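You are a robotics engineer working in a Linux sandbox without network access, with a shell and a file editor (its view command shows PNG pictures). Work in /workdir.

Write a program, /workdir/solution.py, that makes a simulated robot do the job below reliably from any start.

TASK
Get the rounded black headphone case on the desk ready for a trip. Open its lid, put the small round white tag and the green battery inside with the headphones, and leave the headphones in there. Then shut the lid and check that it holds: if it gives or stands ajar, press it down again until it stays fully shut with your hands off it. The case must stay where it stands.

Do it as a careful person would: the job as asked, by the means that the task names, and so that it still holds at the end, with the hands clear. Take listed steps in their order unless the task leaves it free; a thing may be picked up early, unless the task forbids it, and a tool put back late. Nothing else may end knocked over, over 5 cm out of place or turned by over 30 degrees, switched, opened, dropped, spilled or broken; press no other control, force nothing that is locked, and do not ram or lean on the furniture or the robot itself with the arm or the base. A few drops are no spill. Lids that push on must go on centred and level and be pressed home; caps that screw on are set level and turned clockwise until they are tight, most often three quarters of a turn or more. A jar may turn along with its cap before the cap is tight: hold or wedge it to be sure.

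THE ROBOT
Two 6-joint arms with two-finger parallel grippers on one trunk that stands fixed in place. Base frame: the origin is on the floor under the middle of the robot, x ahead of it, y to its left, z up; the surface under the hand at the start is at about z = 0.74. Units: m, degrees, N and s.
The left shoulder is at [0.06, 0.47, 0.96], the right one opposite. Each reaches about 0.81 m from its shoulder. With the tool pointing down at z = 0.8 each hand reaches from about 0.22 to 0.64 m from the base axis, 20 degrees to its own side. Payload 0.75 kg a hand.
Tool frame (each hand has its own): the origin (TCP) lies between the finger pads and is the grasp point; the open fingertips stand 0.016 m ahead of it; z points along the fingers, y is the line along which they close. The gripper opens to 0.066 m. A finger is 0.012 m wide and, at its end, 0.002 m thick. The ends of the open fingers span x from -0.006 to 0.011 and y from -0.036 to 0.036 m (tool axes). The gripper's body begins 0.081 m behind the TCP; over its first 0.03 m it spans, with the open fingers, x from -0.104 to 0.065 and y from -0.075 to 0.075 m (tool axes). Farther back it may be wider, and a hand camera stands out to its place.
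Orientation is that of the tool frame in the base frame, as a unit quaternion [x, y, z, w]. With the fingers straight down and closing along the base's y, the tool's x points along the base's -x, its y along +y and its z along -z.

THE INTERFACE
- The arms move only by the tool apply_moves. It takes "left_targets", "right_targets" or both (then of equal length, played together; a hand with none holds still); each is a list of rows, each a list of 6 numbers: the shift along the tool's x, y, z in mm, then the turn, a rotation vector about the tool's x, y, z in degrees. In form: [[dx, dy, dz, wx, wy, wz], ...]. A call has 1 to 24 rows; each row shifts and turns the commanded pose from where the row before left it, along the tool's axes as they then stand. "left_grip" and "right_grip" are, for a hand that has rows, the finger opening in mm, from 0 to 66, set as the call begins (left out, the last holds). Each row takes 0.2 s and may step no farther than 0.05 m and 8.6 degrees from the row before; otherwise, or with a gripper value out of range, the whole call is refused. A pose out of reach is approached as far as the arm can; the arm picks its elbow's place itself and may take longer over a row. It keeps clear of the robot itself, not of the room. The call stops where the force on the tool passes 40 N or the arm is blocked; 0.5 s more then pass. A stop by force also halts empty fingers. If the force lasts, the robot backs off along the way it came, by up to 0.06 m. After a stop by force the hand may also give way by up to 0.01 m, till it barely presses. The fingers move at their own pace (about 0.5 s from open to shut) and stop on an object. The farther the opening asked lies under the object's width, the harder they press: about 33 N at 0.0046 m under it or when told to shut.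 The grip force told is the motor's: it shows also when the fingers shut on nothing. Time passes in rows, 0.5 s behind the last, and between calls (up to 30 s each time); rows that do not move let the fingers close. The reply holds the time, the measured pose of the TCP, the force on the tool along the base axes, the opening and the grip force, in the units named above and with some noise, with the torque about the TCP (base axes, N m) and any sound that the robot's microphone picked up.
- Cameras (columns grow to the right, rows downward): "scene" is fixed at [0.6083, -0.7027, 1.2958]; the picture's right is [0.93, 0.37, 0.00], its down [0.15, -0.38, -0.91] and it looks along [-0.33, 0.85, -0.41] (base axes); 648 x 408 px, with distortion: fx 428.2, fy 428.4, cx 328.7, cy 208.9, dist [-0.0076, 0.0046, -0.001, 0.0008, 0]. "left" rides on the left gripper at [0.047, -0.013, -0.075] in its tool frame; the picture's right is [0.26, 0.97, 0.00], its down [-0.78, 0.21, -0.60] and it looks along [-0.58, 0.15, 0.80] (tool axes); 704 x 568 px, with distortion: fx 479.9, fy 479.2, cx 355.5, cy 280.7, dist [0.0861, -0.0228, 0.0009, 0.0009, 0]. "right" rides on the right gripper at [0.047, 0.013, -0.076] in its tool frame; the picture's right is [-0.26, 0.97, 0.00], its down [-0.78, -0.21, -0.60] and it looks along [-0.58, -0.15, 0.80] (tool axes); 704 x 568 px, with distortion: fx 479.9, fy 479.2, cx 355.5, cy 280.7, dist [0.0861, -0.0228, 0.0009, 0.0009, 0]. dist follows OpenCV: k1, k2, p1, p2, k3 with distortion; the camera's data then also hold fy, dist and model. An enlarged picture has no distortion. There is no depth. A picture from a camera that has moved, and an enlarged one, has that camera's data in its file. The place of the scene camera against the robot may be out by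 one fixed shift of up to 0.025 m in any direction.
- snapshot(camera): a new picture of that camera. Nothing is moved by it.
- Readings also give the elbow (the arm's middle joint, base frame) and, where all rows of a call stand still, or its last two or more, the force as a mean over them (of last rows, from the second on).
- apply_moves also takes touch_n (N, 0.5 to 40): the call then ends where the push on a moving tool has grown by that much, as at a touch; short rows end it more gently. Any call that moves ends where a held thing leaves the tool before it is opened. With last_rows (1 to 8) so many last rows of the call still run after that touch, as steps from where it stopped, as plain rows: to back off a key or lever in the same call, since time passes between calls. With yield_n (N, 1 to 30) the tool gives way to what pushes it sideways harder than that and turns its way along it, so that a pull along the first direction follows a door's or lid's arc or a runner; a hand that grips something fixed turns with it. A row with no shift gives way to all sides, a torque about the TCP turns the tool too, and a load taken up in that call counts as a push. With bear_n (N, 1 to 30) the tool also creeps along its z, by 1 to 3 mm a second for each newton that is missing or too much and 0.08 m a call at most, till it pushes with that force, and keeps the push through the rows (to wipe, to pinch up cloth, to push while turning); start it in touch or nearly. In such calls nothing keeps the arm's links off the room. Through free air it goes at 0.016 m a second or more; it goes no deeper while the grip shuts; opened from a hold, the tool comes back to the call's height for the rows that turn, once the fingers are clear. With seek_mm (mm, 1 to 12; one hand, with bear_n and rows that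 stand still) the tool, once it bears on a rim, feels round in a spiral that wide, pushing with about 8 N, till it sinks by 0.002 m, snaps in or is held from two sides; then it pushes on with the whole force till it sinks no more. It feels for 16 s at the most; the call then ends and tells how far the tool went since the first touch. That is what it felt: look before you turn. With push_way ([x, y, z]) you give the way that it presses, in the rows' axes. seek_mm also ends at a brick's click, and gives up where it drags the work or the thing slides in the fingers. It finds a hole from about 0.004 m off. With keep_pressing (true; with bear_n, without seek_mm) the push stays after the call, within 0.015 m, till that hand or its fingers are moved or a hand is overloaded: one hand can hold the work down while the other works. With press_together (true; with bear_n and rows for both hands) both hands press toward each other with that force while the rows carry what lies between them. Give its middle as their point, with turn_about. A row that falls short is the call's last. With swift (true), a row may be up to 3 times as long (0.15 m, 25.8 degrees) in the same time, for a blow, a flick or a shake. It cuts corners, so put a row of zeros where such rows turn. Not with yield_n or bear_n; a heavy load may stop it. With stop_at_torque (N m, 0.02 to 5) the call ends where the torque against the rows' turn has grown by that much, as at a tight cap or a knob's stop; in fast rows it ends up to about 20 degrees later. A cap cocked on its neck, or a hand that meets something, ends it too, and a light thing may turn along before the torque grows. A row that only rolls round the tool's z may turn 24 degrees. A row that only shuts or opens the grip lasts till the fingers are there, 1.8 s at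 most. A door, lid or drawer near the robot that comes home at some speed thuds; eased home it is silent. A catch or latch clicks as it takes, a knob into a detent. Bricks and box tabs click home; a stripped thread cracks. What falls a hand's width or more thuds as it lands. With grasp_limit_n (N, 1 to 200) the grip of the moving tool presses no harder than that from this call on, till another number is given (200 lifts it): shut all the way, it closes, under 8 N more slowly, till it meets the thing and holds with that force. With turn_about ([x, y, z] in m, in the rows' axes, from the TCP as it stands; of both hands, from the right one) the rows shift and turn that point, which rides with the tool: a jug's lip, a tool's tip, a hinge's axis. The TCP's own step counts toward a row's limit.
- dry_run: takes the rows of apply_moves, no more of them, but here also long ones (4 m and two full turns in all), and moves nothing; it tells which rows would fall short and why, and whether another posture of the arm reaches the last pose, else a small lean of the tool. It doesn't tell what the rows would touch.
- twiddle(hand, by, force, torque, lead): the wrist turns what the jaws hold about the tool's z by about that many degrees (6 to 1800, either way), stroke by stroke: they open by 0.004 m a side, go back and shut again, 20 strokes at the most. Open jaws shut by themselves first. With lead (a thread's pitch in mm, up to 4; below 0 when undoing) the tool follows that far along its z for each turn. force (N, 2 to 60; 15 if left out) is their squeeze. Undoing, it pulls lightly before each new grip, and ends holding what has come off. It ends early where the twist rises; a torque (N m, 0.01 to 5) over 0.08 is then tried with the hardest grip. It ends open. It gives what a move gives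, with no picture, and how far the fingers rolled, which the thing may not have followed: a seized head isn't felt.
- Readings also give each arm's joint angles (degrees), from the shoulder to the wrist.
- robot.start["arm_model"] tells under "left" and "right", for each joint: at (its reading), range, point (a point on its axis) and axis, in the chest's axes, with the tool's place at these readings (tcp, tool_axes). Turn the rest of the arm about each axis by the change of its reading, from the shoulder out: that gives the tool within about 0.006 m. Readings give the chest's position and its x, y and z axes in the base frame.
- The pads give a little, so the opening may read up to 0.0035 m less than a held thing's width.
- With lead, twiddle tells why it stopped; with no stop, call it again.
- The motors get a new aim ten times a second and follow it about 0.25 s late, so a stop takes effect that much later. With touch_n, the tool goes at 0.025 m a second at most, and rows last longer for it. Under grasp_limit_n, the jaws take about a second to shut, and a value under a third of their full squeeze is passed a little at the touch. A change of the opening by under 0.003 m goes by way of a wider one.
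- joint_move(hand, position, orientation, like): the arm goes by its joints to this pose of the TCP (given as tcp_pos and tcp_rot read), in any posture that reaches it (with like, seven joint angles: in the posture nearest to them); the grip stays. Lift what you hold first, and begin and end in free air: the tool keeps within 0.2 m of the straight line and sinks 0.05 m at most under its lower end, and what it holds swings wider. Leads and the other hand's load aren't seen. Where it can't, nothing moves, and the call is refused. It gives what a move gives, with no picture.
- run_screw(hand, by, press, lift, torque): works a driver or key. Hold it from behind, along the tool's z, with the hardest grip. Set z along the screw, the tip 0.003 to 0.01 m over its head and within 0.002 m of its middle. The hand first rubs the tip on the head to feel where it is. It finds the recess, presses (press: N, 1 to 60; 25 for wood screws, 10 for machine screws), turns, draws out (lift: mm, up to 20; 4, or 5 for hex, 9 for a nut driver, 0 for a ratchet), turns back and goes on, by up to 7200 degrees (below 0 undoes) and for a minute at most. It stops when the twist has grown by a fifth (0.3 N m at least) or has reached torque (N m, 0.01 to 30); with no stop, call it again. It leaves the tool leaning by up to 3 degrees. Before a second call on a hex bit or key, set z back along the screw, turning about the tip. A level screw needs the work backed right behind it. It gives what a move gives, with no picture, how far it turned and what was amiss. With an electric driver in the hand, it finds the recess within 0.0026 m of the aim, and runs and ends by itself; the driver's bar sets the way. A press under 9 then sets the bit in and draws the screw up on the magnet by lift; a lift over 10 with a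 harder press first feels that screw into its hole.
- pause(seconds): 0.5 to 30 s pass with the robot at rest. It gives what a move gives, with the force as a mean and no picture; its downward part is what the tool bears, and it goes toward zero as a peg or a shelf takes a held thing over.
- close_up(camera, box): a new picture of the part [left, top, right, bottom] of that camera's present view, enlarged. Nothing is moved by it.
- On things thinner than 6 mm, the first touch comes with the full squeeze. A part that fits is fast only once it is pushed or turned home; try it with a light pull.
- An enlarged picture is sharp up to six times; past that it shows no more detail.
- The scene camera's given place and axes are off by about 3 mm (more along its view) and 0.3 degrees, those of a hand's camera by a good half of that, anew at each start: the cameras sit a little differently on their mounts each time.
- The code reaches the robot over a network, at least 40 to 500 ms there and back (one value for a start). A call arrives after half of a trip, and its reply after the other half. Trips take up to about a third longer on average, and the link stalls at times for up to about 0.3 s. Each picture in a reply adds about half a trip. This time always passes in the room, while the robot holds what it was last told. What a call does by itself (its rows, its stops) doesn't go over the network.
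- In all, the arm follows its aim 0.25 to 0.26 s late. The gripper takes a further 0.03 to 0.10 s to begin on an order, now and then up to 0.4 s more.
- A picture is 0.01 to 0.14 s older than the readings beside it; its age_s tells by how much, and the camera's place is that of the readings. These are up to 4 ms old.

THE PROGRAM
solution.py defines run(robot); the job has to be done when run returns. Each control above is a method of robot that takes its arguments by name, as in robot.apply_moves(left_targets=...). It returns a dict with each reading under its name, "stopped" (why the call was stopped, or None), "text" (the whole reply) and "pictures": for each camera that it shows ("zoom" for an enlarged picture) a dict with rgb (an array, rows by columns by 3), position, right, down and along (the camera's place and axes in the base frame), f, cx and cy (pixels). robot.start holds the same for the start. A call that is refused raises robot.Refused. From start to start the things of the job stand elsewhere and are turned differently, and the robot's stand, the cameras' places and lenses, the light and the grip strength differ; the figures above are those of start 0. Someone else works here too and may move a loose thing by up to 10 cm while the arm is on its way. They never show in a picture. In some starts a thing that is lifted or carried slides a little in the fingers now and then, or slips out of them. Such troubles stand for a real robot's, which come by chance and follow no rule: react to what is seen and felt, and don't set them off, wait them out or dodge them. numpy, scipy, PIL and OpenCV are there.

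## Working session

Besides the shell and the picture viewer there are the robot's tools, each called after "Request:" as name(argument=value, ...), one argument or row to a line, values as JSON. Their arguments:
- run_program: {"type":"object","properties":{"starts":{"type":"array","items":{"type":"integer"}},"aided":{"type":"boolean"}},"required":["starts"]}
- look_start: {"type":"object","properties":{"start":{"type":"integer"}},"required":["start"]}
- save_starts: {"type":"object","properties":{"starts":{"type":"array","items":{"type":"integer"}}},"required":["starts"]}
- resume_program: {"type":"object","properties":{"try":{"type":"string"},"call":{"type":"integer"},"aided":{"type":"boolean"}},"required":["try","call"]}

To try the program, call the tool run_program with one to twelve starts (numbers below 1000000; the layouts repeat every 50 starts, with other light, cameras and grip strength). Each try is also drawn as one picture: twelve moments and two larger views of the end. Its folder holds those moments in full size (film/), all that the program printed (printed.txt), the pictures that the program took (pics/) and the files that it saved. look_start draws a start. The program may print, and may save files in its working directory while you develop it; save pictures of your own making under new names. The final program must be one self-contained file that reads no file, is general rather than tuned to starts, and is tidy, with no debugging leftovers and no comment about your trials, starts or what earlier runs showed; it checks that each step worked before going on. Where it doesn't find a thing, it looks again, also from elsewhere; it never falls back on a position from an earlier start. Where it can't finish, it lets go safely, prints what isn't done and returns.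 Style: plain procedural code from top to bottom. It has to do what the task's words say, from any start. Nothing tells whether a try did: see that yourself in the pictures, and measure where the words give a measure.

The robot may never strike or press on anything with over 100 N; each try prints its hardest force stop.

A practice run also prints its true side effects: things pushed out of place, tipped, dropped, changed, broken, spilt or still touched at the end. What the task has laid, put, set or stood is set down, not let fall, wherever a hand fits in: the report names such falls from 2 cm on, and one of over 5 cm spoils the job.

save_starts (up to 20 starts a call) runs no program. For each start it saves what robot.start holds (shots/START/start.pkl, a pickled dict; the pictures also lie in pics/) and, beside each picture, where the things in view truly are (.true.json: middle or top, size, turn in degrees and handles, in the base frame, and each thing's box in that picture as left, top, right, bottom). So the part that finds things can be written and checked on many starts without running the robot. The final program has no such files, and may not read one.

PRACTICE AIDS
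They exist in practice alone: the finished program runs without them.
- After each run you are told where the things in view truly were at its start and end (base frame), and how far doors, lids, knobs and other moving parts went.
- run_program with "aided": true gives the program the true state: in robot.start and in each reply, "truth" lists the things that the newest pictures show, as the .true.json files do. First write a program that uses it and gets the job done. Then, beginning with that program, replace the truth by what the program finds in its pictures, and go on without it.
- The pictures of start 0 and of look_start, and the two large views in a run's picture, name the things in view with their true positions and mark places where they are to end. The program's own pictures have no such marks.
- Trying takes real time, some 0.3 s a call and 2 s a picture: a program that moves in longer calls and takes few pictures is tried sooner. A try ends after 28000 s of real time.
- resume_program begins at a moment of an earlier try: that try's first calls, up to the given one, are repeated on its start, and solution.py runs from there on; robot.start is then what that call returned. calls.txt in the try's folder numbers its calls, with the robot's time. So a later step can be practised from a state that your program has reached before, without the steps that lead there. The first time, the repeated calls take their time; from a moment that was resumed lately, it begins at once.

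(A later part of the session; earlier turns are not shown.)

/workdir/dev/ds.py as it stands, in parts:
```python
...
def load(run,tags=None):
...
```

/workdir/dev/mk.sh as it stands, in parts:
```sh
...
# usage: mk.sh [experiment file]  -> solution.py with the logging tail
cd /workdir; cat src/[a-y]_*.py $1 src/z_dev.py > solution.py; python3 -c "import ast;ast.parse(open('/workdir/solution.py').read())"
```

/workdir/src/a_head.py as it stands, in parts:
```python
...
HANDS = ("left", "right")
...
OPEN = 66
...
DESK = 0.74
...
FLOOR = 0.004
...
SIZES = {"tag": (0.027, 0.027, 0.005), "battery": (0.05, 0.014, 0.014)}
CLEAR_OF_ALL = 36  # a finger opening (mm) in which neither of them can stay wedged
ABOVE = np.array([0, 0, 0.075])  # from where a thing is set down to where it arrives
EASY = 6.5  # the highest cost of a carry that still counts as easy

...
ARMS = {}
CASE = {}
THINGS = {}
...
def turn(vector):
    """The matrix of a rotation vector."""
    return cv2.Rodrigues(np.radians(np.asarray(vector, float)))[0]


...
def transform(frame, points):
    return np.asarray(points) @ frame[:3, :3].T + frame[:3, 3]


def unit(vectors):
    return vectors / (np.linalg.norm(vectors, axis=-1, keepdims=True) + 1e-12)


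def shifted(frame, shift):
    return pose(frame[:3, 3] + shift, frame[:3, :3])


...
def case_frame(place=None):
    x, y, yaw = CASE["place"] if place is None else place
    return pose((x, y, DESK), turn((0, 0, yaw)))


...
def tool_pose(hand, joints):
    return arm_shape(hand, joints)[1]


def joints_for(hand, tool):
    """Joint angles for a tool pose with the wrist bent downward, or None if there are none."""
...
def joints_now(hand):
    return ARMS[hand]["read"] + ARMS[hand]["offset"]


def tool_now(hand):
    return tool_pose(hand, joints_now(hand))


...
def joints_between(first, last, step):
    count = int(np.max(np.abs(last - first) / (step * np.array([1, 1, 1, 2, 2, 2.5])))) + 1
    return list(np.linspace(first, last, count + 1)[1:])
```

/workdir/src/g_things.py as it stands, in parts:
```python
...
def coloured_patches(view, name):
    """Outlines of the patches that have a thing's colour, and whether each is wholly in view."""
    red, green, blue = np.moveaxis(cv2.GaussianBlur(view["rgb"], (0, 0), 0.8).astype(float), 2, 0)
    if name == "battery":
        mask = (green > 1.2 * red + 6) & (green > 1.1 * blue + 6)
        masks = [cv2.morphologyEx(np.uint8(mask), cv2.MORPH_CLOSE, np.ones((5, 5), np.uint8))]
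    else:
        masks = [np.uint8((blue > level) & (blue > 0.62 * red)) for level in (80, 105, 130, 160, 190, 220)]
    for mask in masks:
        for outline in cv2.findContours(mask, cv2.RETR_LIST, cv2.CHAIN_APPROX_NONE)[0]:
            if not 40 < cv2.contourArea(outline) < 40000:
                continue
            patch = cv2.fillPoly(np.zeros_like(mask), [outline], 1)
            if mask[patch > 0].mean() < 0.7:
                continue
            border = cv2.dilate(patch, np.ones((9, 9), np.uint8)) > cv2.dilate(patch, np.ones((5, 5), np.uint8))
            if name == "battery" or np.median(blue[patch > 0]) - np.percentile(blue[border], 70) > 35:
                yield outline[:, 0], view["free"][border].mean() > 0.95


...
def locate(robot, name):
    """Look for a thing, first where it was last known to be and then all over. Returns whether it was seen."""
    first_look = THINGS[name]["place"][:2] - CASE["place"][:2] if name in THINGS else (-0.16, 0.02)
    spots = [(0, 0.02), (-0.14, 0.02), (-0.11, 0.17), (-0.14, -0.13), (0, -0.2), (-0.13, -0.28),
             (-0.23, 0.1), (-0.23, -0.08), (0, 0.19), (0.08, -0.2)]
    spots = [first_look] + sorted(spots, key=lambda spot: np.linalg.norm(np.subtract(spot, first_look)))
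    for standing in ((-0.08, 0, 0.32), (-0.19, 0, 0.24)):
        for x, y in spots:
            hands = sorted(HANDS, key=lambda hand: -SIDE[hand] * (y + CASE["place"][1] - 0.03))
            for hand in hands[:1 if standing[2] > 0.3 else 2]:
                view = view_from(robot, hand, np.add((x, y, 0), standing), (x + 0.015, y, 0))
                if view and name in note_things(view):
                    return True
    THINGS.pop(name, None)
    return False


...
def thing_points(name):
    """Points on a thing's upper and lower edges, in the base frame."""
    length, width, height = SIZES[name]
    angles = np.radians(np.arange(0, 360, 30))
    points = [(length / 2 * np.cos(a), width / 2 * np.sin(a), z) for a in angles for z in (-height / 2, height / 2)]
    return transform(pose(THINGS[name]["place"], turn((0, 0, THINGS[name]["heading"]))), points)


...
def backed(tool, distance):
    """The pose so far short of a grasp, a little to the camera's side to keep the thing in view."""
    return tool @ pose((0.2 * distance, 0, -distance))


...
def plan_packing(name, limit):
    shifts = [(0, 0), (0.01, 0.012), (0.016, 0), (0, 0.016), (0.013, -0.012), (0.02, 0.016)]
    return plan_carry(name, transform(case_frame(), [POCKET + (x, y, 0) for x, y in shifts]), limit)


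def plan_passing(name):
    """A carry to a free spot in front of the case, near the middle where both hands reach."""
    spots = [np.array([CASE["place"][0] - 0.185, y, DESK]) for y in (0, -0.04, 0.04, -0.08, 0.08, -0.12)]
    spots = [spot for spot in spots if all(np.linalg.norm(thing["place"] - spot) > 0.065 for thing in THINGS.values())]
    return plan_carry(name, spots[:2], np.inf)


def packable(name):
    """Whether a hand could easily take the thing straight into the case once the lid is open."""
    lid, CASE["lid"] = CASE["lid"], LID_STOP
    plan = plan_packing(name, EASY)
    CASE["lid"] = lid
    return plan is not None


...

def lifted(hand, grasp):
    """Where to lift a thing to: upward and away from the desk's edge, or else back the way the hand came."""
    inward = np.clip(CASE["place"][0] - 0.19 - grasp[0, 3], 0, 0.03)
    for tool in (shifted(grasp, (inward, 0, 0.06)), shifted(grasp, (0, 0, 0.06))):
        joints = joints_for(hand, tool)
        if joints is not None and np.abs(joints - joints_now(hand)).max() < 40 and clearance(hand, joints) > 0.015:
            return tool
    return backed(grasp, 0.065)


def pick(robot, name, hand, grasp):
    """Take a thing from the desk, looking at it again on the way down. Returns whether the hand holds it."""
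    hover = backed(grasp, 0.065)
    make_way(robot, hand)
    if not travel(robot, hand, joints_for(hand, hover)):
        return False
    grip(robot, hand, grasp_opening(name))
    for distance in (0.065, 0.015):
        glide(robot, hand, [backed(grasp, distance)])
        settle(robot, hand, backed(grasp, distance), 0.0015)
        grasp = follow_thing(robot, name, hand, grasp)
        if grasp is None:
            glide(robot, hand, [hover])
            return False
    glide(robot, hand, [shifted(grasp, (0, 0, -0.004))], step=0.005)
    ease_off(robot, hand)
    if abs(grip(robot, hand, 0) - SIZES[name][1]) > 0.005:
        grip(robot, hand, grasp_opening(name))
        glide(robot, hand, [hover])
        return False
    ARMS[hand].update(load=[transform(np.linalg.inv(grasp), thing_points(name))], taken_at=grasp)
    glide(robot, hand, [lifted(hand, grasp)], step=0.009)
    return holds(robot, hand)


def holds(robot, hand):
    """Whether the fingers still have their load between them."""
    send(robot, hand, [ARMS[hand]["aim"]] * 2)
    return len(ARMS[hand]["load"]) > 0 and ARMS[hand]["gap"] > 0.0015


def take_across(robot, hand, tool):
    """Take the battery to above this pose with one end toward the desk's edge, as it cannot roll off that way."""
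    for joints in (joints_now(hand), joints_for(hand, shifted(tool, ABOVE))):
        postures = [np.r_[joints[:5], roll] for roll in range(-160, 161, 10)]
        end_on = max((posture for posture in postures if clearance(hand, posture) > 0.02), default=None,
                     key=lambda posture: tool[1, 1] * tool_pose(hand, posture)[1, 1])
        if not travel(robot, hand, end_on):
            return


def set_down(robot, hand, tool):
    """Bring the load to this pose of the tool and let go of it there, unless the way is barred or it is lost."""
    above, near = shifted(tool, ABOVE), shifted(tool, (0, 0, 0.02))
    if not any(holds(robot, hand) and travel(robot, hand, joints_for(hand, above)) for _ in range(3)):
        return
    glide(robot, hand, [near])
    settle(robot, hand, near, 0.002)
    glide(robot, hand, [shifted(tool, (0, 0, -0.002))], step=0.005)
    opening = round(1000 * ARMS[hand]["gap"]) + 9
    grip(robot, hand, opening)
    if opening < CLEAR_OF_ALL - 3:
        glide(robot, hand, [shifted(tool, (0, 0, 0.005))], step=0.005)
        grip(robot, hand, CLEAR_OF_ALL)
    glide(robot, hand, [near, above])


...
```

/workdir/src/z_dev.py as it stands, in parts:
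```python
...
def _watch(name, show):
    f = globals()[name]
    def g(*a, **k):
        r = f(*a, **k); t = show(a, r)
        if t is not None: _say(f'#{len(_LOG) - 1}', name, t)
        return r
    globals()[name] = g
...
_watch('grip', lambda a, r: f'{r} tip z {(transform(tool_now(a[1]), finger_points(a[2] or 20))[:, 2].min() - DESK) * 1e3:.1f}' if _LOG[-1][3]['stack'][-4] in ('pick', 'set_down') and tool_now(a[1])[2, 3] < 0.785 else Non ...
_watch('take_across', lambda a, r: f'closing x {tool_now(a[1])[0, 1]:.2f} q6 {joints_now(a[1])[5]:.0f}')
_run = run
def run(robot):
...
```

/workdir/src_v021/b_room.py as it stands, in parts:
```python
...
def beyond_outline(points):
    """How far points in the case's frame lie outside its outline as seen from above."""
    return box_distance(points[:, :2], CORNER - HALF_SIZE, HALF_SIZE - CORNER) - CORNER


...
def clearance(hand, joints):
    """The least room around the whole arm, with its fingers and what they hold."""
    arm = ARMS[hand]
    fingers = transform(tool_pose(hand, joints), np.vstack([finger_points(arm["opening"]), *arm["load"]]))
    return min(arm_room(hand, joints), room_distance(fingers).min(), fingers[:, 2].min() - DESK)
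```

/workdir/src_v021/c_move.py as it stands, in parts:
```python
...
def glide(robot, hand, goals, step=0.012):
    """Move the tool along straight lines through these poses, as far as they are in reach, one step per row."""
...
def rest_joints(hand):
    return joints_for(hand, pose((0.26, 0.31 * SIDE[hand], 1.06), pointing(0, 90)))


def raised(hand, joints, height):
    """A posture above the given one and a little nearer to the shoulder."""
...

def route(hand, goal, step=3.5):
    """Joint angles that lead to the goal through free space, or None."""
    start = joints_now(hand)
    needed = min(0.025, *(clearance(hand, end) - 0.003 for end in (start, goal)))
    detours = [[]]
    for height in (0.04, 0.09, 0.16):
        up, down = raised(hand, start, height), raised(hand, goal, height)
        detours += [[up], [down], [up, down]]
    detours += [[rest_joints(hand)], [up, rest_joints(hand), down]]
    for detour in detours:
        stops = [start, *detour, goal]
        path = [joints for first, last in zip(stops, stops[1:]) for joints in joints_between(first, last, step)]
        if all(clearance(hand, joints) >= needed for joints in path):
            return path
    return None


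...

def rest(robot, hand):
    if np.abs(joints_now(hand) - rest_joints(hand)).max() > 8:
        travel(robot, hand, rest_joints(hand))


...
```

```bash
cd /workdir; grep -n "travel(\|route(" src/*.py | cut -c1-170; python3 - <<'E'
p='src/c_move.py';s=open(p).read()
a=s.index('def route(');b=s.index('def rest(robot')
s=s[:a]+'''def route(hand, start, goal):
    """Joint angles that lead from one posture to another through free space, or None."""
    needed = min(LOW_PASS if ARMS[hand]["load"] else 0.025, *(clearance(hand, end) - 0.003 for end in (start, goal)))
    detours = [[]]
    for height in (0.015, 0.04, 0.09, 0.16):
        up, down = raised(hand, start, height), raised(hand, goal, height)
        detours += [[up], [down], [up, down]]
    detours += [[rest_joints(hand)], [up, rest_joints(hand), down]]
    for detour in detours:
        stops = [start, *detour, goal]
        path = [joints for first, last in zip(stops, stops[1:]) for joints in joints_between(first, last, 3.5)]
        if all(clearance(hand, joints) >= needed for joints in path):
            return path
    return None


def travel(robot, hand, *goals):
    """Go through these postures in free space. Returns whether the arm got to the last one."""
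    path = [joints_now(hand)]
    for goal in goals:
        leg = None if goal is None else route(hand, path[-1], goal)
        if leg is None:
            return False
        path += leg
    if np.abs(path - path[0]).max() < 2:
        return True
    if not drive(robot, hand, path[1:]):
        return False
    miss = path[-1] - joints_now(hand)
    ARMS[hand]["bias"] = np.clip(ARMS[hand]["bias"] + 0.3 * np.clip(miss, -1, 1), -2, 2)
    return np.abs(miss).max() < 5


'''+s[b:]
open(p,'w').write(s)

p='src/a_head.py';s=open(p).read()
s=s.replace('''ABOVE = np.array([0, 0, 0.075])  # from where a thing is set down to where it arrives
''','''LOW_PASS = 0.012  # the least room around a thing that is carried; it goes low, in case it slips
ABOVE = np.array([0, 0, 0.06])  # from where a thing is set down to where it is clear of the rim
OVER = np.array([0, 0, 0.035])  # and to where it is clear of the headphones
''')
open(p,'w').write(s)

p='src/g_things.py';s=open(p).read()
a=s.index('def lifted(');b=s.index('def pick(')
s=s[:a]+s[b:]
s=s.replace('''    """Take a thing from the desk, looking at it again on the way down. Returns whether the hand holds it."""''','''    """Grip a thing on the desk, looking at it again on the way down. Returns whether the hand has it."""''')
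s=s.replace('''    glide(robot, hand, [lifted(hand, grasp)], step=0.009)
    return holds(robot, hand)
''','''    return True
''')
a=s.index('def take_across(');b=s.index('def set_down(')
s=s[:a]+'''def lifted(hand, grasp):
    """Where to lift a thing to: upward and away from the desk's edge, or else back the way the hand came."""
    inward = np.clip(CASE["place"][0] - 0.19 - grasp[0, 3], 0, 0.03)
    for tool in (shifted(grasp, (inward, 0, 0.065)), shifted(grasp, (0, 0, 0.065))):
        joints = joints_for(hand, tool)
        if joints is not None and np.abs(joints - joints_now(hand)).max() < 40 and clearance(hand, joints) > 0.015:
            return tool
    return backed(grasp, 0.065)


def end_on(hand, joints, setting):
    """This posture with the wrist rolled so that the battery points at the desk's edge and would not roll off."""
    postures = [np.r_[joints[:5], roll] for roll in range(-160, 161, 10)]
    return max((posture for posture in postures if clearance(hand, posture) > LOW_PASS), default=joints,
               key=lambda posture: setting[1, 1] * tool_pose(hand, posture)[1, 1])


def take_across(robot, hand, name, setting):
    """Lift a thing and take it low over the rim to just over the pose at which it is to be set down."""
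    start = lifted(hand, ARMS[hand]["taken_at"])
    past_rim = shifted(setting, ABOVE + 0.03 * unit((start - setting)[:3, 3] * (1, 1, 0)))
    stops = [joints_for(hand, stop) for stop in (start, past_rim, shifted(setting, OVER))]
    stops = [joints if name == "tag" else end_on(hand, joints, setting)
             for joints in stops if joints is not None and clearance(hand, joints) > LOW_PASS]
    if glide(robot, hand, [start], step=0.009):
        travel(robot, hand, *stops)


'''+s[b:]
s=s.replace('''    above, near = shifted(tool, ABOVE), shifted(tool, (0, 0, 0.02))
    if not any(holds(robot, hand) and travel(robot, hand, joints_for(hand, above)) for _ in range(3)):
''','''    over, near = joints_for(hand, shifted(tool, OVER)), shifted(tool, (0, 0, 0.02))
    if not any(holds(robot, hand) and travel(robot, hand, over) for _ in range(3)):
''')
s=s.replace("    glide(robot, hand, [near, above])","    glide(robot, hand, [near, shifted(tool, ABOVE)])")
s=s.replace('''        if name == "battery":
            take_across(robot, hand, setting)
''','''        take_across(robot, hand, name, setting)
''')
open(p,'w').write(s)
E
cat > dev/t16.py <<'E'
exec(open('lib.py').read())
import sys
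rows=pickle.load(open('layouts.pkl','rb'))
PATH=[]
def drive(robot,hand,path):
    PATH.extend(path);ARMS[hand]['read']=path[-1];return True
def sim(n,p):
    h,g,r=p;PATH.clear()
    ARMS[h].update(read=joints_for(h,g),offset=np.zeros(6),bias=np.zeros(6),opening=0,load=[transform(np.linalg.inv(g),thing_points(n))],taken_at=g)
    take_across(None,h,n,r);k=len(PATH);ok=travel(None,h,joints_for(h,shifted(r,OVER)))
    P=np.array([transform(tool_pose(h,q),ARMS[h]['load'][0]).mean(axis=0) for q in PATH]);loc=transform(np.linalg.inv(case_frame()),P)
    ins=beyond_outline(loc)<0;fall=loc[:,2]-FLOOR-SIZES[n][2]/2
    cl=[clearance(h,q) for q in PATH]
    ARMS[h].update(opening=OPEN,load=[])
    return f'{h[0]} {ok} rows {k}+{len(PATH)-k} top {loc[:,2].max()*1e3:.0f} exp {(ins&(fall>.05)).sum()} cl {min(cl[5:])*1e3:.0f}'
for hand in HANDS: ARMS[hand]={"opening":OPEN,"load":[]}
try: plans=pickle.load(open(f'plans{sys.argv[1]}.pkl','rb'))
except: plans=None
if plans is None:
    plans=[]
    for s,c,t,b,yaw in rows[int(sys.argv[1])::2]:
        CASE.update(place=np.r_[c,0],lid=0);THINGS.clear()
        THINGS.update(tag=dict(place=np.r_[t,.7425],heading=0,inside=False),battery=dict(place=np.r_[b,.747],heading=yaw+90,inside=False))
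        for n in SIZES:
            for k in range(2):
                if packable(n):break
                p=plan_passing(n);plans.append((s,n,p,copy.deepcopy(CASE),copy.deepcopy(THINGS)))
                if p:
                    M=p[2]@np.linalg.inv(p[1]);T=THINGS[n];d=M[:3,:3]@turn((0,0,T['heading']))[:,0]
                    T.update(place=np.r_[transform(M,T['place'])[:2],T['place'][2]],heading=np.degrees(np.arctan2(d[1],d[0])))
        CASE['lid']=115
        for n in SIZES:
            p=plan_packing(n,EASY) or plan_packing(n,99);plans.append((s,n,p,copy.deepcopy(CASE),copy.deepcopy(THINGS)))
            THINGS[n].update(inside=True,place=np.r_[c+[.01,.03],.745])
    pickle.dump(plans,open(f'plans{sys.argv[1]}.pkl','wb'))
last=None
for s,n,p,c,t in plans:
    CASE.update(c);THINGS.update(t)
    if s!=last:print('\n',s,end=' ');last=s
    print('|',n[0],'PASS'*(c['lid']==0),p and sim(n,p),end=' ')
E
cd dev; (python3 t16.py 0 > /tmp/a0 & python3 t16.py 1 > /tmp/a1; wait); (cat /tmp/a0; cat /tmp/a1) | sort -n | sed 's/True //g;s/  */ /g'
```

```text
src/c_move.py:97:def route(hand, goal, step=3.5):
src/c_move.py:114:def travel(robot, hand, goal, step=3.5):
src/c_move.py:118:    path = None if goal is None else route(hand, goal, step)
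src/c_move.py:128:        travel(robot, hand, rest_joints(hand))
src/d_see.py:76:    return take_view(robot, hand) if travel(robot, hand, joints) else None
src/f_lid.py:36:    if not any(travel(robot, hand, joints_for(hand, tool)) for _ in range(2)):
src/g_things.py:225:    if not travel(robot, hand, joints_for(hand, hover)):
src/g_things.py:258:        if not travel(robot, hand, end_on):
src/g_things.py:265:    if not any(holds(robot, hand) and travel(robot, hand, joints_for(hand, above)) for _ in range(3)):

 0 | t r rows 16+0 top 70 exp 3 cl 17 | b r rows 24+5 top 82 exp 6 cl 23 
 1 | t PASS l rows 18+0 top 68 exp 0 cl 33 | t r rows 19+0 top 73 exp 4 cl 17 | b r rows 39+4 top 82 exp 8 cl 19 
 2 | t r rows 22+0 top 70 exp 7 cl 17 | b r rows 25+9 top 84 exp 6 cl 21 
 3 | t PASS l rows 25+0 top 68 exp 0 cl 23 | t l rows 20+0 top 68 exp 4 cl 19 | b l rows 33+4 top 92 exp 4 cl 14 
 4 | b PASS r rows 21+6 top 72 exp 0 cl 36 | t l rows 23+0 top 73 exp 8 cl 14 | b l rows 31+5 top 91 exp 3 cl 18 
 5 | t PASS l rows 29+0 top 67 exp 0 cl 32 | t r rows 21+0 top 73 exp 5 cl 18 | b r rows 17+4 top 82 exp 4 cl 21 
 6 | t r rows 18+0 top 70 exp 3 cl 17 | b r rows 21+9 top 84 exp 5 cl 20 
 7 | t r rows 18+0 top 70 exp 4 cl 19 | b r rows 23+6 top 77 exp 7 cl 19 
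 8 | t r rows 16+0 top 68 exp 2 cl 17 | b r rows 26+6 top 82 exp 9 cl 21 
 9 | t r rows 18+0 top 70 exp 4 cl 19 | b r rows 36+5 top 77 exp 7 cl 20 
 10 | t r rows 17+0 top 70 exp 4 cl 17 | b r rows 38+4 top 92 exp 6 cl 14 
 11 | t l rows 18+0 top 68 exp 5 cl 19 | b r rows 42+11 top 84 exp 10 cl 20 
 12 | t r rows 21+0 top 70 exp 5 cl 18 | b r rows 25+9 top 85 exp 7 cl 15 
 13 | t r rows 22+0 top 70 exp 5 cl 20 | b r rows 28+5 top 77 exp 8 cl 18 
 14 | t PASS l rows 19+0 top 108 exp 0 cl 18 | t l rows 20+0 top 68 exp 4 cl 19 | b l rows 24+6 top 77 exp 6 cl 19 
 15 | t PASS l rows 19+0 top 68 exp 0 cl 16 | t l rows 16+0 top 68 exp 2 cl 19 | b l rows 35+5 top 77 exp 5 cl 17 
 16 | t r rows 22+0 top 73 exp 7 cl 16 | b r rows 35+5 top 82 exp 8 cl 23 
 17 | t PASS l rows 14+0 top 68 exp 0 cl 36 | t r rows 16+0 top 68 exp 2 cl 17 | b r rows 32+5 top 82 exp 7 cl 21 
 18 | t PASS l rows 21+0 top 68 exp 0 cl 19 | t l rows 20+0 top 68 exp 4 cl 19 | b r rows 25+11 top 84 exp 11 cl 18 
 19 | t PASS l rows 26+0 top 68 exp 0 cl 36 | t r rows 18+0 top 74 exp 4 cl 14 | b r rows 34+10 top 84 exp 5 cl 18 
 20 | t r rows 19+0 top 70 exp 5 cl 19 | b r rows 36+5 top 77 exp 7 cl 20 
 21 | t PASS l rows 18+0 top 68 exp 0 cl 30 | t r rows 18+0 top 70 exp 4 cl 17 | b r rows 37+5 top 91 exp 5 cl 14 
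 22 | t r rows 21+0 top 73 exp 5 cl 18 | b r rows 42+4 top 82 exp 10 cl 17 
 23 | t r rows 19+0 top 73 exp 4 cl 17 | b r rows 23+4 top 82 exp 8 cl 20 
 24 | t r rows 21+0 top 70 exp 6 cl 12 | b r rows 24+4 top 81 exp 5 cl 23 
 25 | t r rows 18+0 top 82 exp 3 cl 14 | b r rows 34+6 top 82 exp 10 cl 21 
 26 | t l rows 35+0 top 165 exp 11 cl 16 | b r rows 30+5 top 82 exp 12 cl 21 
 27 | t r rows 24+0 top 157 exp 6 cl 16 | b r rows 39+4 top 93 exp 4 cl 18 
 28 | t r rows 16+0 top 108 exp 3 cl 15 | b r rows 41+5 top 82 exp 9 cl 18 
 29 | t l rows 19+0 top 73 exp 7 cl 17 | b l rows 21+6 top 77 exp 5 cl 15 
```

```bash
cd /workdir; python3 - <<'E'
p='src/g_things.py';s=open(p).read()
a=s.index('def take_across(');b=s.index('def set_down(')
s=s[:a]+'''def take_across(robot, hand, name, setting):
    """Lift a thing and take it to just over its setting; into the case it goes low and square across the near wall."""
    start = lifted(hand, ARMS[hand]["taken_at"])
    into_case = beyond_outline(transform(np.linalg.inv(case_frame()), [setting[:3, 3]]))[0] < 0
    way = [shifted(setting, ABOVE - (back, 0, 0)) for back in ((0.13, 0.05) if into_case else (0,))]
    stops = [joints_for(hand, stop) for stop in (start, *way, shifted(setting, OVER))]
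    stops = [joints if name == "tag" else end_on(hand, joints, setting)
             for joints in stops if joints is not None and clearance(hand, joints) > LOW_PASS]
    if glide(robot, hand, [start], step=0.009):
        travel(robot, hand, *stops)


'''+s[b:]
open(p,'w').write(s)
E
cd dev; (python3 t16.py 0 > /tmp/a0 & python3 t16.py 1 > /tmp/a1; wait); (cat /tmp/a0; cat /tmp/a1) | sort -n | sed 's/True //g;s/  */ /g;s/rows //g'
```

```text
 0 | t r 27+0 top 70 exp 6 cl 19 | b r 24+5 top 82 exp 6 cl 23 
 1 | t PASS l 18+0 top 68 exp 0 cl 33 | t r 26+0 top 73 exp 7 cl 20 | b r 40+4 top 82 exp 6 cl 22 
 2 | t r 28+0 top 70 exp 6 cl 19 | b r 29+9 top 85 exp 8 cl 21 
 3 | t PASS l 24+0 top 68 exp 0 cl 19 | t l 22+0 top 68 exp 5 cl 19 | b l 42+4 top 77 exp 4 cl 22 
 4 | b PASS r 21+6 top 72 exp 0 cl 36 | t l 27+0 top 73 exp 8 cl 17 | b l 40+5 top 78 exp 6 cl 19 
 5 | t PASS l 28+0 top 67 exp 0 cl 32 | t r 25+0 top 73 exp 7 cl 20 | b r 25+4 top 82 exp 6 cl 22 
 6 | t r 28+0 top 70 exp 6 cl 19 | b r 32+9 top 84 exp 8 cl 20 
 7 | t r 21+0 top 70 exp 5 cl 19 | b r 24+6 top 78 exp 6 cl 19 
 8 | t r 25+0 top 68 exp 5 cl 19 | b r 27+6 top 82 exp 8 cl 21 
 9 | t r 21+0 top 70 exp 5 cl 19 | b r 37+5 top 78 exp 6 cl 21 
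 10 | t r 26+0 top 70 exp 6 cl 19 | b r 42+4 top 78 exp 5 cl 22 
 11 | t l 23+0 top 68 exp 5 cl 19 | b r 43+11 top 84 exp 8 cl 20 
 12 | t r 27+0 top 70 exp 6 cl 19 | b r 29+9 top 85 exp 8 cl 21 
 13 | t r 23+0 top 70 exp 5 cl 19 | b r 29+5 top 78 exp 6 cl 18 
 14 | t PASS l 19+0 top 108 exp 0 cl 16 | t l 22+0 top 68 exp 5 cl 19 | b l 25+6 top 78 exp 7 cl 19 
 15 | t PASS l 20+0 top 68 exp 0 cl 12 | t l 25+0 top 68 exp 5 cl 19 | b l 37+5 top 78 exp 7 cl 20 
 16 | t r 29+0 top 73 exp 7 cl 20 | b r 35+5 top 82 exp 6 cl 24 
 17 | t PASS l 14+0 top 68 exp 0 cl 36 | t r 24+0 top 68 exp 5 cl 19 | b r 33+5 top 82 exp 8 cl 23 
 18 | t PASS l 20+0 top 68 exp 0 cl 15 | t l 22+0 top 68 exp 5 cl 19 | b r 26+11 top 84 exp 8 cl 19 
 19 | t PASS l 25+0 top 68 exp 0 cl 36 | t r 27+0 top 74 exp 7 cl 19 | b r 49+10 top 84 exp 8 cl 20 
 20 | t r 21+0 top 70 exp 5 cl 19 | b r 36+5 top 78 exp 6 cl 20 
 21 | t PASS l 19+0 top 68 exp 0 cl 30 | t r 26+0 top 70 exp 6 cl 19 | b r 41+5 top 78 exp 5 cl 21 
 22 | t r 25+0 top 73 exp 7 cl 20 | b r 42+4 top 82 exp 6 cl 22 
 23 | t r 25+0 top 73 exp 7 cl 20 | b r 23+4 top 82 exp 6 cl 22 
 24 | t r 30+0 top 70 exp 6 cl 19 | b r 25+4 top 82 exp 7 cl 24 
 25 | t r 28+0 top 68 exp 5 cl 19 | b r 37+6 top 82 exp 8 cl 19 
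 26 | t l 31+0 top 108 exp 8 cl 14 | b r 32+5 top 82 exp 7 cl 21 
 27 | t r 39+0 top 108 exp 5 cl 16 | b r 44+4 top 78 exp 4 cl 22 
 28 | t r 30+0 top 69 exp 4 cl 19 | b r 42+5 top 82 exp 7 cl 21 
 29 | t l 25+0 top 73 exp 8 cl 17 | b l 23+6 top 77 exp 6 cl 20 
```

```bash
cd /workdir; python3 - <<'E'
p='src/g_things.py';s=open(p).read()
s=s.replace('''    if glide(robot, hand, [start], step=0.009):
        travel(robot, hand, *stops)
''','''    if glide(robot, hand, [start], step=0.009) and travel(robot, hand, *stops[:-2]):
        travel(robot, hand, *stops[-2:], step=7)
''')
open(p,'w').write(s)
p='src/c_move.py';s=open(p).read()
s=s.replace("def route(hand, start, goal):","def route(hand, start, goal, step):").replace("joints_between(first, last, 3.5)]","joints_between(first, last, step)]")
s=s.replace("def travel(robot, hand, *goals):","def travel(robot, hand, *goals, step=3.5):").replace("route(hand, path[-1], goal)","route(hand, path[-1], goal, step)")
open(p,'w').write(s)
p='src/z_dev.py';s=open(p).read()
s=s.replace("""_watch('take_across', lambda a, r: f'closing x {tool_now(a[1])[0, 1]:.2f} q6 {joints_now(a[1])[5]:.0f}')\n""","")
open(p,'w').write(s)
E
cd dev; (python3 t16.py 0 > /tmp/a0 & python3 t16.py 1 > /tmp/a1; wait); (cat /tmp/a0; cat /tmp/a1) | sort -n | sed 's/True //g;s/  */ /g;s/rows //g' | head -12; ./mk.sh
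cat > t17.py <<'E'
exec(open('lib.py').read())
import sys,glob
for d in sorted(sum([glob.glob(f'/workdir/runs/{n}_start*') for n in sys.argv[1:]],[])):
    L=pickle.load(open(d+'/log.pkl','rb'));out=[];t0=None
    for i,(n,k,r,st) in enumerate(L):
        if n!='apply_moves' or 'take_across' not in st['stack']:continue
        h='left' if 'left_targets' in k else 'right';nm='plastic token' if r[h+'_finger_gap']>.02 else 'rechargeable battery'
        t=[t for t in r.get('truth',[]) if t['name']==nm and 'centre' in t]
        if 'glide' in st['stack']:out.append('| '+nm[0])
        if t:out.append(f"{len(k[h+'_targets'])}:{(t[0]['centre'][2]-DESK)*1e3:.0f}")
    print(d[14:],*out)
E
```

```text
 0 | t r 22+0 top 70 exp 3 cl 19 | b r 20+5 top 82 exp 4 cl 23 
 1 | t PASS l 13+0 top 68 exp 0 cl 33 | t r 21+0 top 73 exp 3 cl 20 | b r 36+4 top 82 exp 4 cl 22 
 2 | t r 22+0 top 70 exp 3 cl 19 | b r 23+9 top 85 exp 4 cl 21 
 3 | t PASS l 16+0 top 68 exp 0 cl 19 | t l 17+0 top 68 exp 3 cl 19 | b l 38+4 top 77 exp 3 cl 22 
 4 | b PASS r 18+6 top 72 exp 0 cl 36 | t l 21+0 top 73 exp 4 cl 17 | b l 35+5 top 78 exp 4 cl 19 
 5 | t PASS l 18+0 top 67 exp 0 cl 32 | t r 20+0 top 73 exp 3 cl 20 | b r 21+4 top 82 exp 4 cl 22 
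 6 | t r 22+0 top 70 exp 3 cl 19 | b r 26+9 top 84 exp 4 cl 20 
 7 | t r 17+0 top 70 exp 3 cl 19 | b r 19+6 top 78 exp 4 cl 19 
 8 | t r 20+0 top 68 exp 3 cl 19 | b r 21+6 top 82 exp 4 cl 21 
 9 | t r 17+0 top 70 exp 3 cl 19 | b r 32+5 top 78 exp 4 cl 21 
 10 | t r 21+0 top 70 exp 3 cl 19 | b r 38+4 top 78 exp 4 cl 22 
```

Request:
run_program(
  starts=[12,20,21,22,23,24,26],
  aided=true,
)

```text
start 12: the program ran to its end; ended at 349 s after 185 calls; force stops 0; side effects: none; picture: runs/023_start12/film.png
truly, at the start (base frame, m): headphone case lid middle [0.561, -0.031, 0.816], turned to -0.0 degrees (shut 0.0, open 115.0); plastic token middle [0.321, 0.033, 0.742], turned -131.0 degrees; rechargeable battery middle [0.402, -0.115, 0.747], turned -120.0 degrees
truly, at the end (base frame, m): headphone case lid middle [0.573, -0.03, 0.816], turned to -0.0 degrees (shut 0.0, open 115.0); laptop trackpad middle [0.412, 0.4, 0.751], slid to -0.0 (shut 0.0, open 0.001); laptop lid middle [0.49, 0.405, 0.805], turned to 24.4 degrees (shut 0.0, open 130.0); drum power switch middle [0.371, -0.569, 0.797], slid to 0.0 (shut 0.0, open 0.016); computer mouse middle [0.452, -0.466, 0.76], turned -89.0 degrees; left mouse button middle [0.479, -0.452, 0.768], slid to -0.0 (shut 0.0, open 0.001); laptop middle [0.478, 0.404, 0.746], turned 8.0 degrees; drum accent knob middle [0.475, -0.536, 0.804], turned to 90.0 degrees (shut 0.0, open 270.0); mouse wheel middle [0.484, -0.466, 0.763], turned to -0.0 degrees (shut 0.0, open 360.0); right mouse button middle [0.48, -0.482, 0.767], slid to -0.0 (shut 0.0, open 0.001); laptop enter key middle [0.525, 0.287, 0.751], slid to -0.0 (shut 0.0, open 0.001); drum voice button middle [0.361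, -0.613, 0.791], slid to -0.0 (shut 0.0, open 0.002); drum mute button middle [0.389, -0.615, 0.791], slid to -0.0 (shut 0.0, open 0.002); drum reverb knob middle [0.513, -0.538, 0.804], turned to 90.0 degrees (shut 0.0, open 270.0); snare decay knob middle [0.456, -0.6, 0.798], turned to 150.0 degrees (shut 0.0, open 270.0); drum load button middle [0.359, -0.641, 0.788], slid to -0.0 (shut 0.0, open 0.002)
truly, parts that move: headphone case lid turns from 0 (shut) to 115 (open) degrees: -0 at the start, -0 to 115 on the way, -0 at the end; laptop trackpad slides from 0 (shut) to 1 (open) mm: -0 at the start, -0 to -0 on the way, -0 at the end; laptop lid turns from 0 (shut) to 130 (open) degrees: 24.4 at the start, 24.4 to 24.4 on the way, 24.4 at the end; laptop enter key slides from 0 (shut) to 1 (open) mm: -0 at the start, -0 to -0 on the way, -0 at the end; curved monitor turns from -3 (shut) to 14 (open) degrees: 0 at the start, 0 to 0 on the way, 0 at the end; laptop power key slides from 0 (shut) to 1 (open) mm: -0 at the start, -0 to -0 on the way, -0 at the end; laptop space bar slides from 0 (shut) to 1 (open) mm: -0 at the start, -0 to -0 on the way, -0 at the end; left mouse button slides from 0 (shut) to 1 (open) mm: -0 at the start, -0 to -0 on the way, -0 at the end
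The tag and the battery are packed and the lid is shut.

start 20: the program ran to its end; ended at 408 s after 181 calls; force stops 0; side effects: none; picture: runs/023_start20/film.png
truly, at the start (base frame, m): headphone case lid middle [0.511, -0.081, 0.816], turned to -0.0 degrees (shut 0.0, open 115.0); plastic token middle [0.355, -0.073, 0.742], turned 126.0 degrees; rechargeable battery middle [0.311, -0.125, 0.747], turned 179.0 degrees; headphone case middle [0.51, -0.08, 0.763], turned 0.0 degrees; left mouse button middle [0.429, -0.502, 0.768], slid to -0.0 (shut 0.0, open 0.001); curved monitor middle [0.715, -0.021, 1.043], turned to 0.0 degrees (shut -3.0, open 14.0); mouse wheel middle [0.434, -0.516, 0.763], turned to -0.0 degrees (shut 0.0, open 360.0)
truly, at the end (base frame, m): headphone case lid middle [0.515, -0.079, 0.816], turned to -0.0 degrees (shut 0.0, open 115.0); laptop lid middle [0.44, 0.355, 0.805], turned to 24.4 degrees (shut 0.0, open 130.0); laptop trackpad middle [0.362, 0.35, 0.751], slid to -0.0 (shut 0.0, open 0.001); laptop middle [0.428, 0.354, 0.746], turned 8.0 degrees; laptop enter key middle [0.475, 0.237, 0.751], slid to -0.0 (shut 0.0, open 0.001); drum volume knob middle [0.331, -0.586, 0.804], turned to 180.0 degrees (shut 0.0, open 270.0); left mouse button middle [0.429, -0.502, 0.768], slid to -0.0 (shut 0.0, open 0.001); computer mouse middle [0.402, -0.516, 0.76], turned -89.0 degrees; drum power switch middle [0.321, -0.619, 0.797], slid to 0.0 (shut 0.0, open 0.016); kick tune knob middle [0.379, -0.622, 0.8], turned to 135.0 degrees (shut 0.0, open 270.0); drum reverb knob middle [0.463, -0.588, 0.804], turned to 90.0 degrees (shut 0.0, open 270.0); kick decay knob middle [0.377, -0.648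, 0.798], turned to 150.0 degrees (shut 0.0, open 270.0)
truly, parts that move: headphone case lid turns from 0 (shut) to 115 (open) degrees: -0 at the start, -0 to 115 on the way, -0 at the end; left mouse button slides from 0 (shut) to 1 (open) mm: -0 at the start, -0 to -0 on the way, -0 at the end; curved monitor turns from -3 (shut) to 14 (open) degrees: 0 at the start, 0 to 0 on the way, 0 at the end; mouse wheel turns from 0 (shut) to 360 (open) degrees: -0 at the start, -0 to -0 on the way, -0 at the end; laptop lid turns from 0 (shut) to 130 (open) degrees: 24.4 at the start, 24.4 to 24.4 on the way, 24.4 at the end; laptop trackpad slides from 0 (shut) to 1 (open) mm: -0 at the start, -0 to -0 on the way, -0 at the end; laptop enter key slides from 0 (shut) to 1 (open) mm: -0 at the start, -0 to -0 on the way, -0 at the end; laptop power key slides from 0 (shut) to 1 (open) mm: -0 at the start, -0 to -0 on the way, -0 at the end
The tag and the battery are packed and the lid is shut.

start 21: the program ran to its end; ended at 471 s after 230 calls; force stops 0; side effects: none; picture: runs/023_start21/film.png
truly, at the start (base frame, m): headphone case lid middle [0.511, -0.031, 0.816], turned to -0.0 degrees (shut 0.0, open 115.0); plastic token middle [0.38, 0.159, 0.742], turned 64.0 degrees; rechargeable battery middle [0.278, -0.043, 0.747], turned -142.0 degrees; headphone case middle [0.51, -0.03, 0.763], turned 0.0 degrees; curved monitor middle [0.715, 0.029, 1.043], turned to 0.0 degrees (shut -3.0, open 14.0)
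truly, at the end (base frame, m): headphone case lid middle [0.518, -0.027, 0.816], turned to -0.0 degrees (shut 0.0, open 115.0); laptop lid middle [0.44, 0.405, 0.805], turned to 24.4 degrees (shut 0.0, open 130.0); laptop trackpad middle [0.362, 0.4, 0.751], slid to -0.0 (shut 0.0, open 0.001); drum volume knob middle [0.331, -0.536, 0.804], turned to 180.0 degrees (shut 0.0, open 270.0); left mouse button middle [0.429, -0.452, 0.768], slid to -0.0 (shut 0.0, open 0.001); laptop middle [0.428, 0.404, 0.746], turned 8.0 degrees; computer mouse middle [0.402, -0.466, 0.76], turned -89.0 degrees; drum power switch middle [0.321, -0.569, 0.797], slid to 0.0 (shut 0.0, open 0.016); mouse wheel middle [0.434, -0.466, 0.763], turned to -0.0 degrees (shut 0.0, open 360.0); laptop enter key middle [0.475, 0.287, 0.751], slid to -0.0 (shut 0.0, open 0.001); right mouse button middle [0.43, -0.482, 0.767], slid to -0.0 (shut 0.0, open 0.001); kick decay knob middle [0.377, -0.598, 0.798], turned to 150.0 degrees (shut 0.0, open 270.0); drum voice button middle [0.311, -0.613, 0.791], slid to -0.0 (shut 0.0, open 0.002); drum mute button middle [0.339, -0.615, 0.791], slid to -0.0 (shut 0.0, open 0.002); drum delay knob middle [0.5, -0.541, 0.804], turned to 90.0 degrees (shut 0.0, open 270.0); kick pan knob middle [0.376, -0.623, 0.796], turned to 135.0 degrees (shut 0.0, open 270.0)
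truly, parts that move: headphone case lid turns from 0 (shut) to 115 (open) degrees: -0 at the start, -0 to 115 on the way, -0 at the end; curved monitor turns from -3 (shut) to 14 (open) degrees: 0 at the start, 0 to 0 on the way, 0 at the end; laptop lid turns from 0 (shut) to 130 (open) degrees: 24.4 at the start, 24.4 to 24.4 on the way, 24.4 at the end; laptop trackpad slides from 0 (shut) to 1 (open) mm: -0 at the start, -0 to -0 on the way, -0 at the end; laptop enter key slides from 0 (shut) to 1 (open) mm: -0 at the start, -0 to -0 on the way, -0 at the end; laptop power key slides from 0 (shut) to 1 (open) mm: -0 at the start, -0 to -0 on the way, -0 at the end; interface line knob turns from 0 (shut) to 270 (open) degrees: 100 at the start, 100 to 100 on the way, 100 at the end; phantom power switch slides from 0 (shut) to 12 (open) mm: -0 at the start, -0 to -0 on the way, -0 at the end
The tag and the battery are packed and the lid is shut.

start 22: the program ran to its end; ended at 489 s after 223 calls; force stops 0; side effects: none; picture: runs/023_start22/film.png
truly, at the start (base frame, m): headphone case lid middle [0.511, -0.03, 0.816], turned to -0.0 degrees (shut 0.0, open 115.0); plastic token middle [0.329, -0.047, 0.742], turned 87.0 degrees; rechargeable battery middle [0.346, -0.201, 0.747], turned 41.0 degrees; headphone case middle [0.51, -0.03, 0.763], turned 0.0 degrees
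truly, at the end (base frame, m): headphone case lid middle [0.518, -0.026, 0.816], turned to -0.0 degrees (shut 0.0, open 115.0); laptop lid middle [0.44, 0.405, 0.805], turned to 24.4 degrees (shut 0.0, open 130.0); laptop trackpad middle [0.362, 0.4, 0.751], slid to -0.0 (shut 0.0, open 0.001); drum volume knob middle [0.332, -0.536, 0.804], turned to 180.0 degrees (shut 0.0, open 270.0); laptop space bar middle [0.43, 0.404, 0.751], slid to -0.0 (shut 0.0, open 0.001); laptop middle [0.428, 0.404, 0.746], turned 8.0 degrees; left mouse button middle [0.429, -0.452, 0.768], slid to -0.0 (shut 0.0, open 0.001); computer mouse middle [0.402, -0.466, 0.76], turned -89.0 degrees; drum power switch middle [0.321, -0.569, 0.797], slid to 0.0 (shut 0.0, open 0.016); laptop enter key middle [0.475, 0.287, 0.751], slid to -0.0 (shut 0.0, open 0.001); mouse wheel middle [0.434, -0.465, 0.763], turned to -0.0 degrees (shut 0.0, open 360.0); right mouse button middle [0.43, -0.482, 0.767], slid to -0.0 (shut 0.0, open 0.001); kick decay knob middle [0.378, -0.598, 0.798], turned to 150.0 degrees (shut 0.0, open 270.0); drum voice button middle [0.311, -0.613, 0.791], slid to -0.0 (shut 0.0, open 0.002); drum mute button middle [0.339, -0.614, 0.791], slid to -0.0 (shut 0.0, open 0.002); drum delay knob middle [0.501, -0.541, 0.804], turned to 90.0 degrees (shut 0.0, open 270.0)
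truly, parts that move: headphone case lid turns from 0 (shut) to 115 (open) degrees: -0 at the start, -0 to 115 on the way, -0 at the end; laptop lid turns from 0 (shut) to 130 (open) degrees: 24.4 at the start, 24.4 to 24.4 on the way, 24.4 at the end; laptop trackpad slides from 0 (shut) to 1 (open) mm: -0 at the start, -0 to -0 on the way, -0 at the end; laptop space bar slides from 0 (shut) to 1 (open) mm: -0 at the start, -0 to -0 on the way, -0 at the end; laptop enter key slides from 0 (shut) to 1 (open) mm: -0 at the start, -0 to -0 on the way, -0 at the end; curved monitor turns from -3 (shut) to 14 (open) degrees: 0 at the start, 0 to 0 on the way, 0 at the end; left mouse button slides from 0 (shut) to 1 (open) mm: -0 at the start, -0 to -0 on the way, -0 at the end; mouse wheel turns from 0 (shut) to 360 (open) degrees: -0 at the start, -0 to -0 on the way, -0 at the end
The tag and the battery are packed and the lid is shut.

start 23: the program ran to its end; ended at 320 s after 172 calls; force stops 0; side effects: none; picture: runs/023_start23/film.png
truly, at the start (base frame, m): headphone case lid middle [0.511, -0.031, 0.816], turned to -0.0 degrees (shut 0.0, open 115.0); plastic token middle [0.342, -0.013, 0.742], turned -81.0 degrees; rechargeable battery middle [0.365, -0.115, 0.747], turned 86.0 degrees; headphone case middle [0.51, -0.03, 0.763], turned 0.0 degrees
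truly, at the end (base frame, m): headphone case lid middle [0.516, -0.032, 0.816], turned to -0.0 degrees (shut 0.0, open 115.0); laptop lid middle [0.44, 0.405, 0.805], turned to 24.4 degrees (shut 0.0, open 130.0); laptop trackpad middle [0.362, 0.4, 0.751], slid to -0.0 (shut 0.0, open 0.001); drum volume knob middle [0.331, -0.536, 0.804], turned to 180.0 degrees (shut 0.0, open 270.0); left mouse button middle [0.429, -0.452, 0.768], slid to -0.0 (shut 0.0, open 0.001); laptop middle [0.428, 0.404, 0.746], turned 8.0 degrees; computer mouse middle [0.402, -0.466, 0.76], turned -89.0 degrees; drum power switch middle [0.321, -0.569, 0.797], slid to 0.0 (shut 0.0, open 0.016); mouse wheel middle [0.434, -0.466, 0.763], turned to -0.0 degrees (shut 0.0, open 360.0); laptop enter key middle [0.475, 0.287, 0.751], slid to -0.0 (shut 0.0, open 0.001); right mouse button middle [0.43, -0.482, 0.767], slid to -0.0 (shut 0.0, open 0.001); kick tune knob middle [0.379, -0.572, 0.8], turned to 135.0 degrees (shut 0.0, open 270.0); kick decay knob middle [0.377, -0.598, 0.798], turned to 150.0 degrees (shut 0.0, open 270.0); drum mute button middle [0.339, -0.615, 0.791], slid to -0.0 (shut 0.0, open 0.002); kick pan knob middle [0.376, -0.623, 0.796], turned to 135.0 degrees (shut 0.0, open 270.0); mouse pad middle [0.47, -0.504, 0.741], turned -93.0 degrees
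truly, parts that move: headphone case lid turns from 0 (shut) to 115 (open) degrees: -0 at the start, -0 to 115 on the way, -0 at the end; laptop lid turns from 0 (shut) to 130 (open) degrees: 24.4 at the start, 24.4 to 24.4 on the way, 24.4 at the end; laptop trackpad slides from 0 (shut) to 1 (open) mm: -0 at the start, -0 to -0 on the way, -0 at the end; laptop enter key slides from 0 (shut) to 1 (open) mm: -0 at the start, -0 to -0 on the way, -0 at the end; curved monitor turns from -3 (shut) to 14 (open) degrees: 0 at the start, 0 to 0 on the way, 0 at the end; left mouse button slides from 0 (shut) to 1 (open) mm: -0 at the start, -0 to -0 on the way, -0 at the end; mouse wheel turns from 0 (shut) to 360 (open) degrees: -0 at the start, -0 to -0 on the way, -0 at the end; laptop power key slides from 0 (shut) to 1 (open) mm: -0 at the start, -0 to -0 on the way, -0 at the end
The tag and the battery are packed and the lid is shut.

start 24: the program ran to its end; ended at 494 s after 258 calls; force stops 0; side effects: none; picture: runs/023_start24/film.png
truly, at the start (base frame, m): headphone case lid middle [0.511, -0.03, 0.816], turned to -0.0 degrees (shut 0.0, open 115.0); plastic token middle [0.367, 0.065, 0.742], turned -29.0 degrees; rechargeable battery middle [0.316, -0.02, 0.747], turned 122.0 degrees; headphone case middle [0.51, -0.03, 0.763], turned 0.0 degrees; curved monitor middle [0.715, 0.03, 1.043], turned to 0.0 degrees (shut -3.0, open 14.0)
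truly, at the end (base frame, m): headphone case lid middle [0.521, -0.023, 0.816], turned to -0.0 degrees (shut 0.0, open 115.0); laptop lid middle [0.44, 0.405, 0.805], turned to 24.4 degrees (shut 0.0, open 130.0); laptop trackpad middle [0.362, 0.4, 0.751], slid to -0.0 (shut 0.0, open 0.001); drum volume knob middle [0.332, -0.536, 0.804], turned to 180.0 degrees (shut 0.0, open 270.0); laptop space bar middle [0.43, 0.404, 0.751], slid to -0.0 (shut 0.0, open 0.001); laptop middle [0.428, 0.404, 0.746], turned 8.0 degrees; drum swing knob middle [0.387, -0.533, 0.804], turned to 90.0 degrees (shut 0.0, open 270.0); left mouse button middle [0.429, -0.452, 0.768], slid to -0.0 (shut 0.0, open 0.001); computer mouse middle [0.402, -0.466, 0.76], turned -89.0 degrees; laptop enter key middle [0.475, 0.287, 0.751], slid to -0.0 (shut 0.0, open 0.001); drum power switch middle [0.321, -0.569, 0.797], slid to 0.0 (shut 0.0, open 0.016); mouse wheel middle [0.434, -0.465, 0.763], turned to -0.0 degrees (shut 0.0, open 360.0); right mouse button middle [0.43, -0.482, 0.767], slid to -0.0 (shut 0.0, open 0.001); kick tune knob middle [0.379, -0.572, 0.8], turned to 135.0 degrees (shut 0.0, open 270.0); kick decay knob middle [0.378, -0.598, 0.798], turned to 150.0 degrees (shut 0.0, open 270.0); drum voice button middle [0.311, -0.613, 0.791], slid to -0.0 (shut 0.0, open 0.002)
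truly, parts that move: headphone case lid turns from 0 (shut) to 115 (open) degrees: -0 at the start, -0 to 115 on the way, -0 at the end; curved monitor turns from -3 (shut) to 14 (open) degrees: 0 at the start, 0 to 0 on the way, 0 at the end; laptop lid turns from 0 (shut) to 130 (open) degrees: 24.4 at the start, 24.4 to 24.4 on the way, 24.4 at the end; laptop trackpad slides from 0 (shut) to 1 (open) mm: -0 at the start, -0 to -0 on the way, -0 at the end; laptop space bar slides from 0 (shut) to 1 (open) mm: -0 at the start, -0 to -0 on the way, -0 at the end; laptop enter key slides from 0 (shut) to 1 (open) mm: -0 at the start, -0 to -0 on the way, -0 at the end; left mouse button slides from 0 (shut) to 1 (open) mm: -0 at the start, -0 to -0 on the way, -0 at the end; laptop power key slides from 0 (shut) to 1 (open) mm: -0 at the start, -0 to -0 on the way, -0 at the end
The tag and the battery are packed and the lid is shut.

start 26: the program ran to its end; ended at 459 s after 229 calls; force stops 1, the hardest at 40 N; side effects: none; picture: runs/023_start26/film.png
truly, at the start (base frame, m): headphone case lid middle [0.511, -0.031, 0.816], turned to -0.0 degrees (shut 0.0, open 115.0); plastic token middle [0.328, 0.183, 0.742], turned -163.0 degrees; rechargeable battery middle [0.368, -0.221, 0.747], turned 105.0 degrees; headphone case middle [0.51, -0.03, 0.763], turned 0.0 degrees
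truly, at the end (base frame, m): headphone case lid middle [0.521, -0.03, 0.816], turned to -0.0 degrees (shut 0.0, open 115.0); laptop lid middle [0.44, 0.405, 0.805], turned to 24.4 degrees (shut 0.0, open 130.0); laptop trackpad middle [0.362, 0.4, 0.751], slid to -0.0 (shut 0.0, open 0.001); drum volume knob middle [0.331, -0.536, 0.804], turned to 180.0 degrees (shut 0.0, open 270.0); left mouse button middle [0.429, -0.452, 0.768], slid to -0.0 (shut 0.0, open 0.001); laptop middle [0.428, 0.404, 0.746], turned 8.0 degrees; computer mouse middle [0.402, -0.466, 0.76], turned -89.0 degrees; drum power switch middle [0.321, -0.569, 0.797], slid to 0.0 (shut 0.0, open 0.016); mouse wheel middle [0.434, -0.466, 0.763], turned to -0.0 degrees (shut 0.0, open 360.0); laptop enter key middle [0.475, 0.287, 0.751], slid to -0.0 (shut 0.0, open 0.001); right mouse button middle [0.43, -0.482, 0.767], slid to -0.0 (shut 0.0, open 0.001); kick tune knob middle [0.379, -0.572, 0.8], turned to 135.0 degrees (shut 0.0, open 270.0); kick decay knob middle [0.377, -0.598, 0.798], turned to 150.0 degrees (shut 0.0, open 270.0); drum mute button middle [0.339, -0.615, 0.791], slid to -0.0 (shut 0.0, open 0.002); drum delay knob middle [0.5, -0.541, 0.804], turned to 90.0 degrees (shut 0.0, open 270.0); kick pan knob middle [0.376, -0.623, 0.796], turned to 135.0 degrees (shut 0.0, open 270.0)
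truly, parts that move: headphone case lid turns from 0 (shut) to 115 (open) degrees: -0 at the start, -0 to 115 on the way, -0 at the end; laptop lid turns from 0 (shut) to 130 (open) degrees: 24.4 at the start, 24.4 to 24.4 on the way, 24.4 at the end; laptop trackpad slides from 0 (shut) to 1 (open) mm: -0 at the start, -0 to -0 on the way, -0 at the end; laptop enter key slides from 0 (shut) to 1 (open) mm: -0 at the start, -0 to -0 on the way, -0 at the end; curved monitor turns from -3 (shut) to 14 (open) degrees: 0 at the start, 0 to 0 on the way, 0 at the end; monitor input button slides from 0 (shut) to 2 (open) mm: -0 at the start, -0 to -0 on the way, -0 at the end; laptop power key slides from 0 (shut) to 1 (open) mm: -0 at the start, -0 to -0 on the way, -0 at the end; laptop space bar slides from 0 (shut) to 1 (open) mm: -0 at the start, -0 to -0 on the way, -0 at the end
The tag and the battery are packed and the lid is shut.
```

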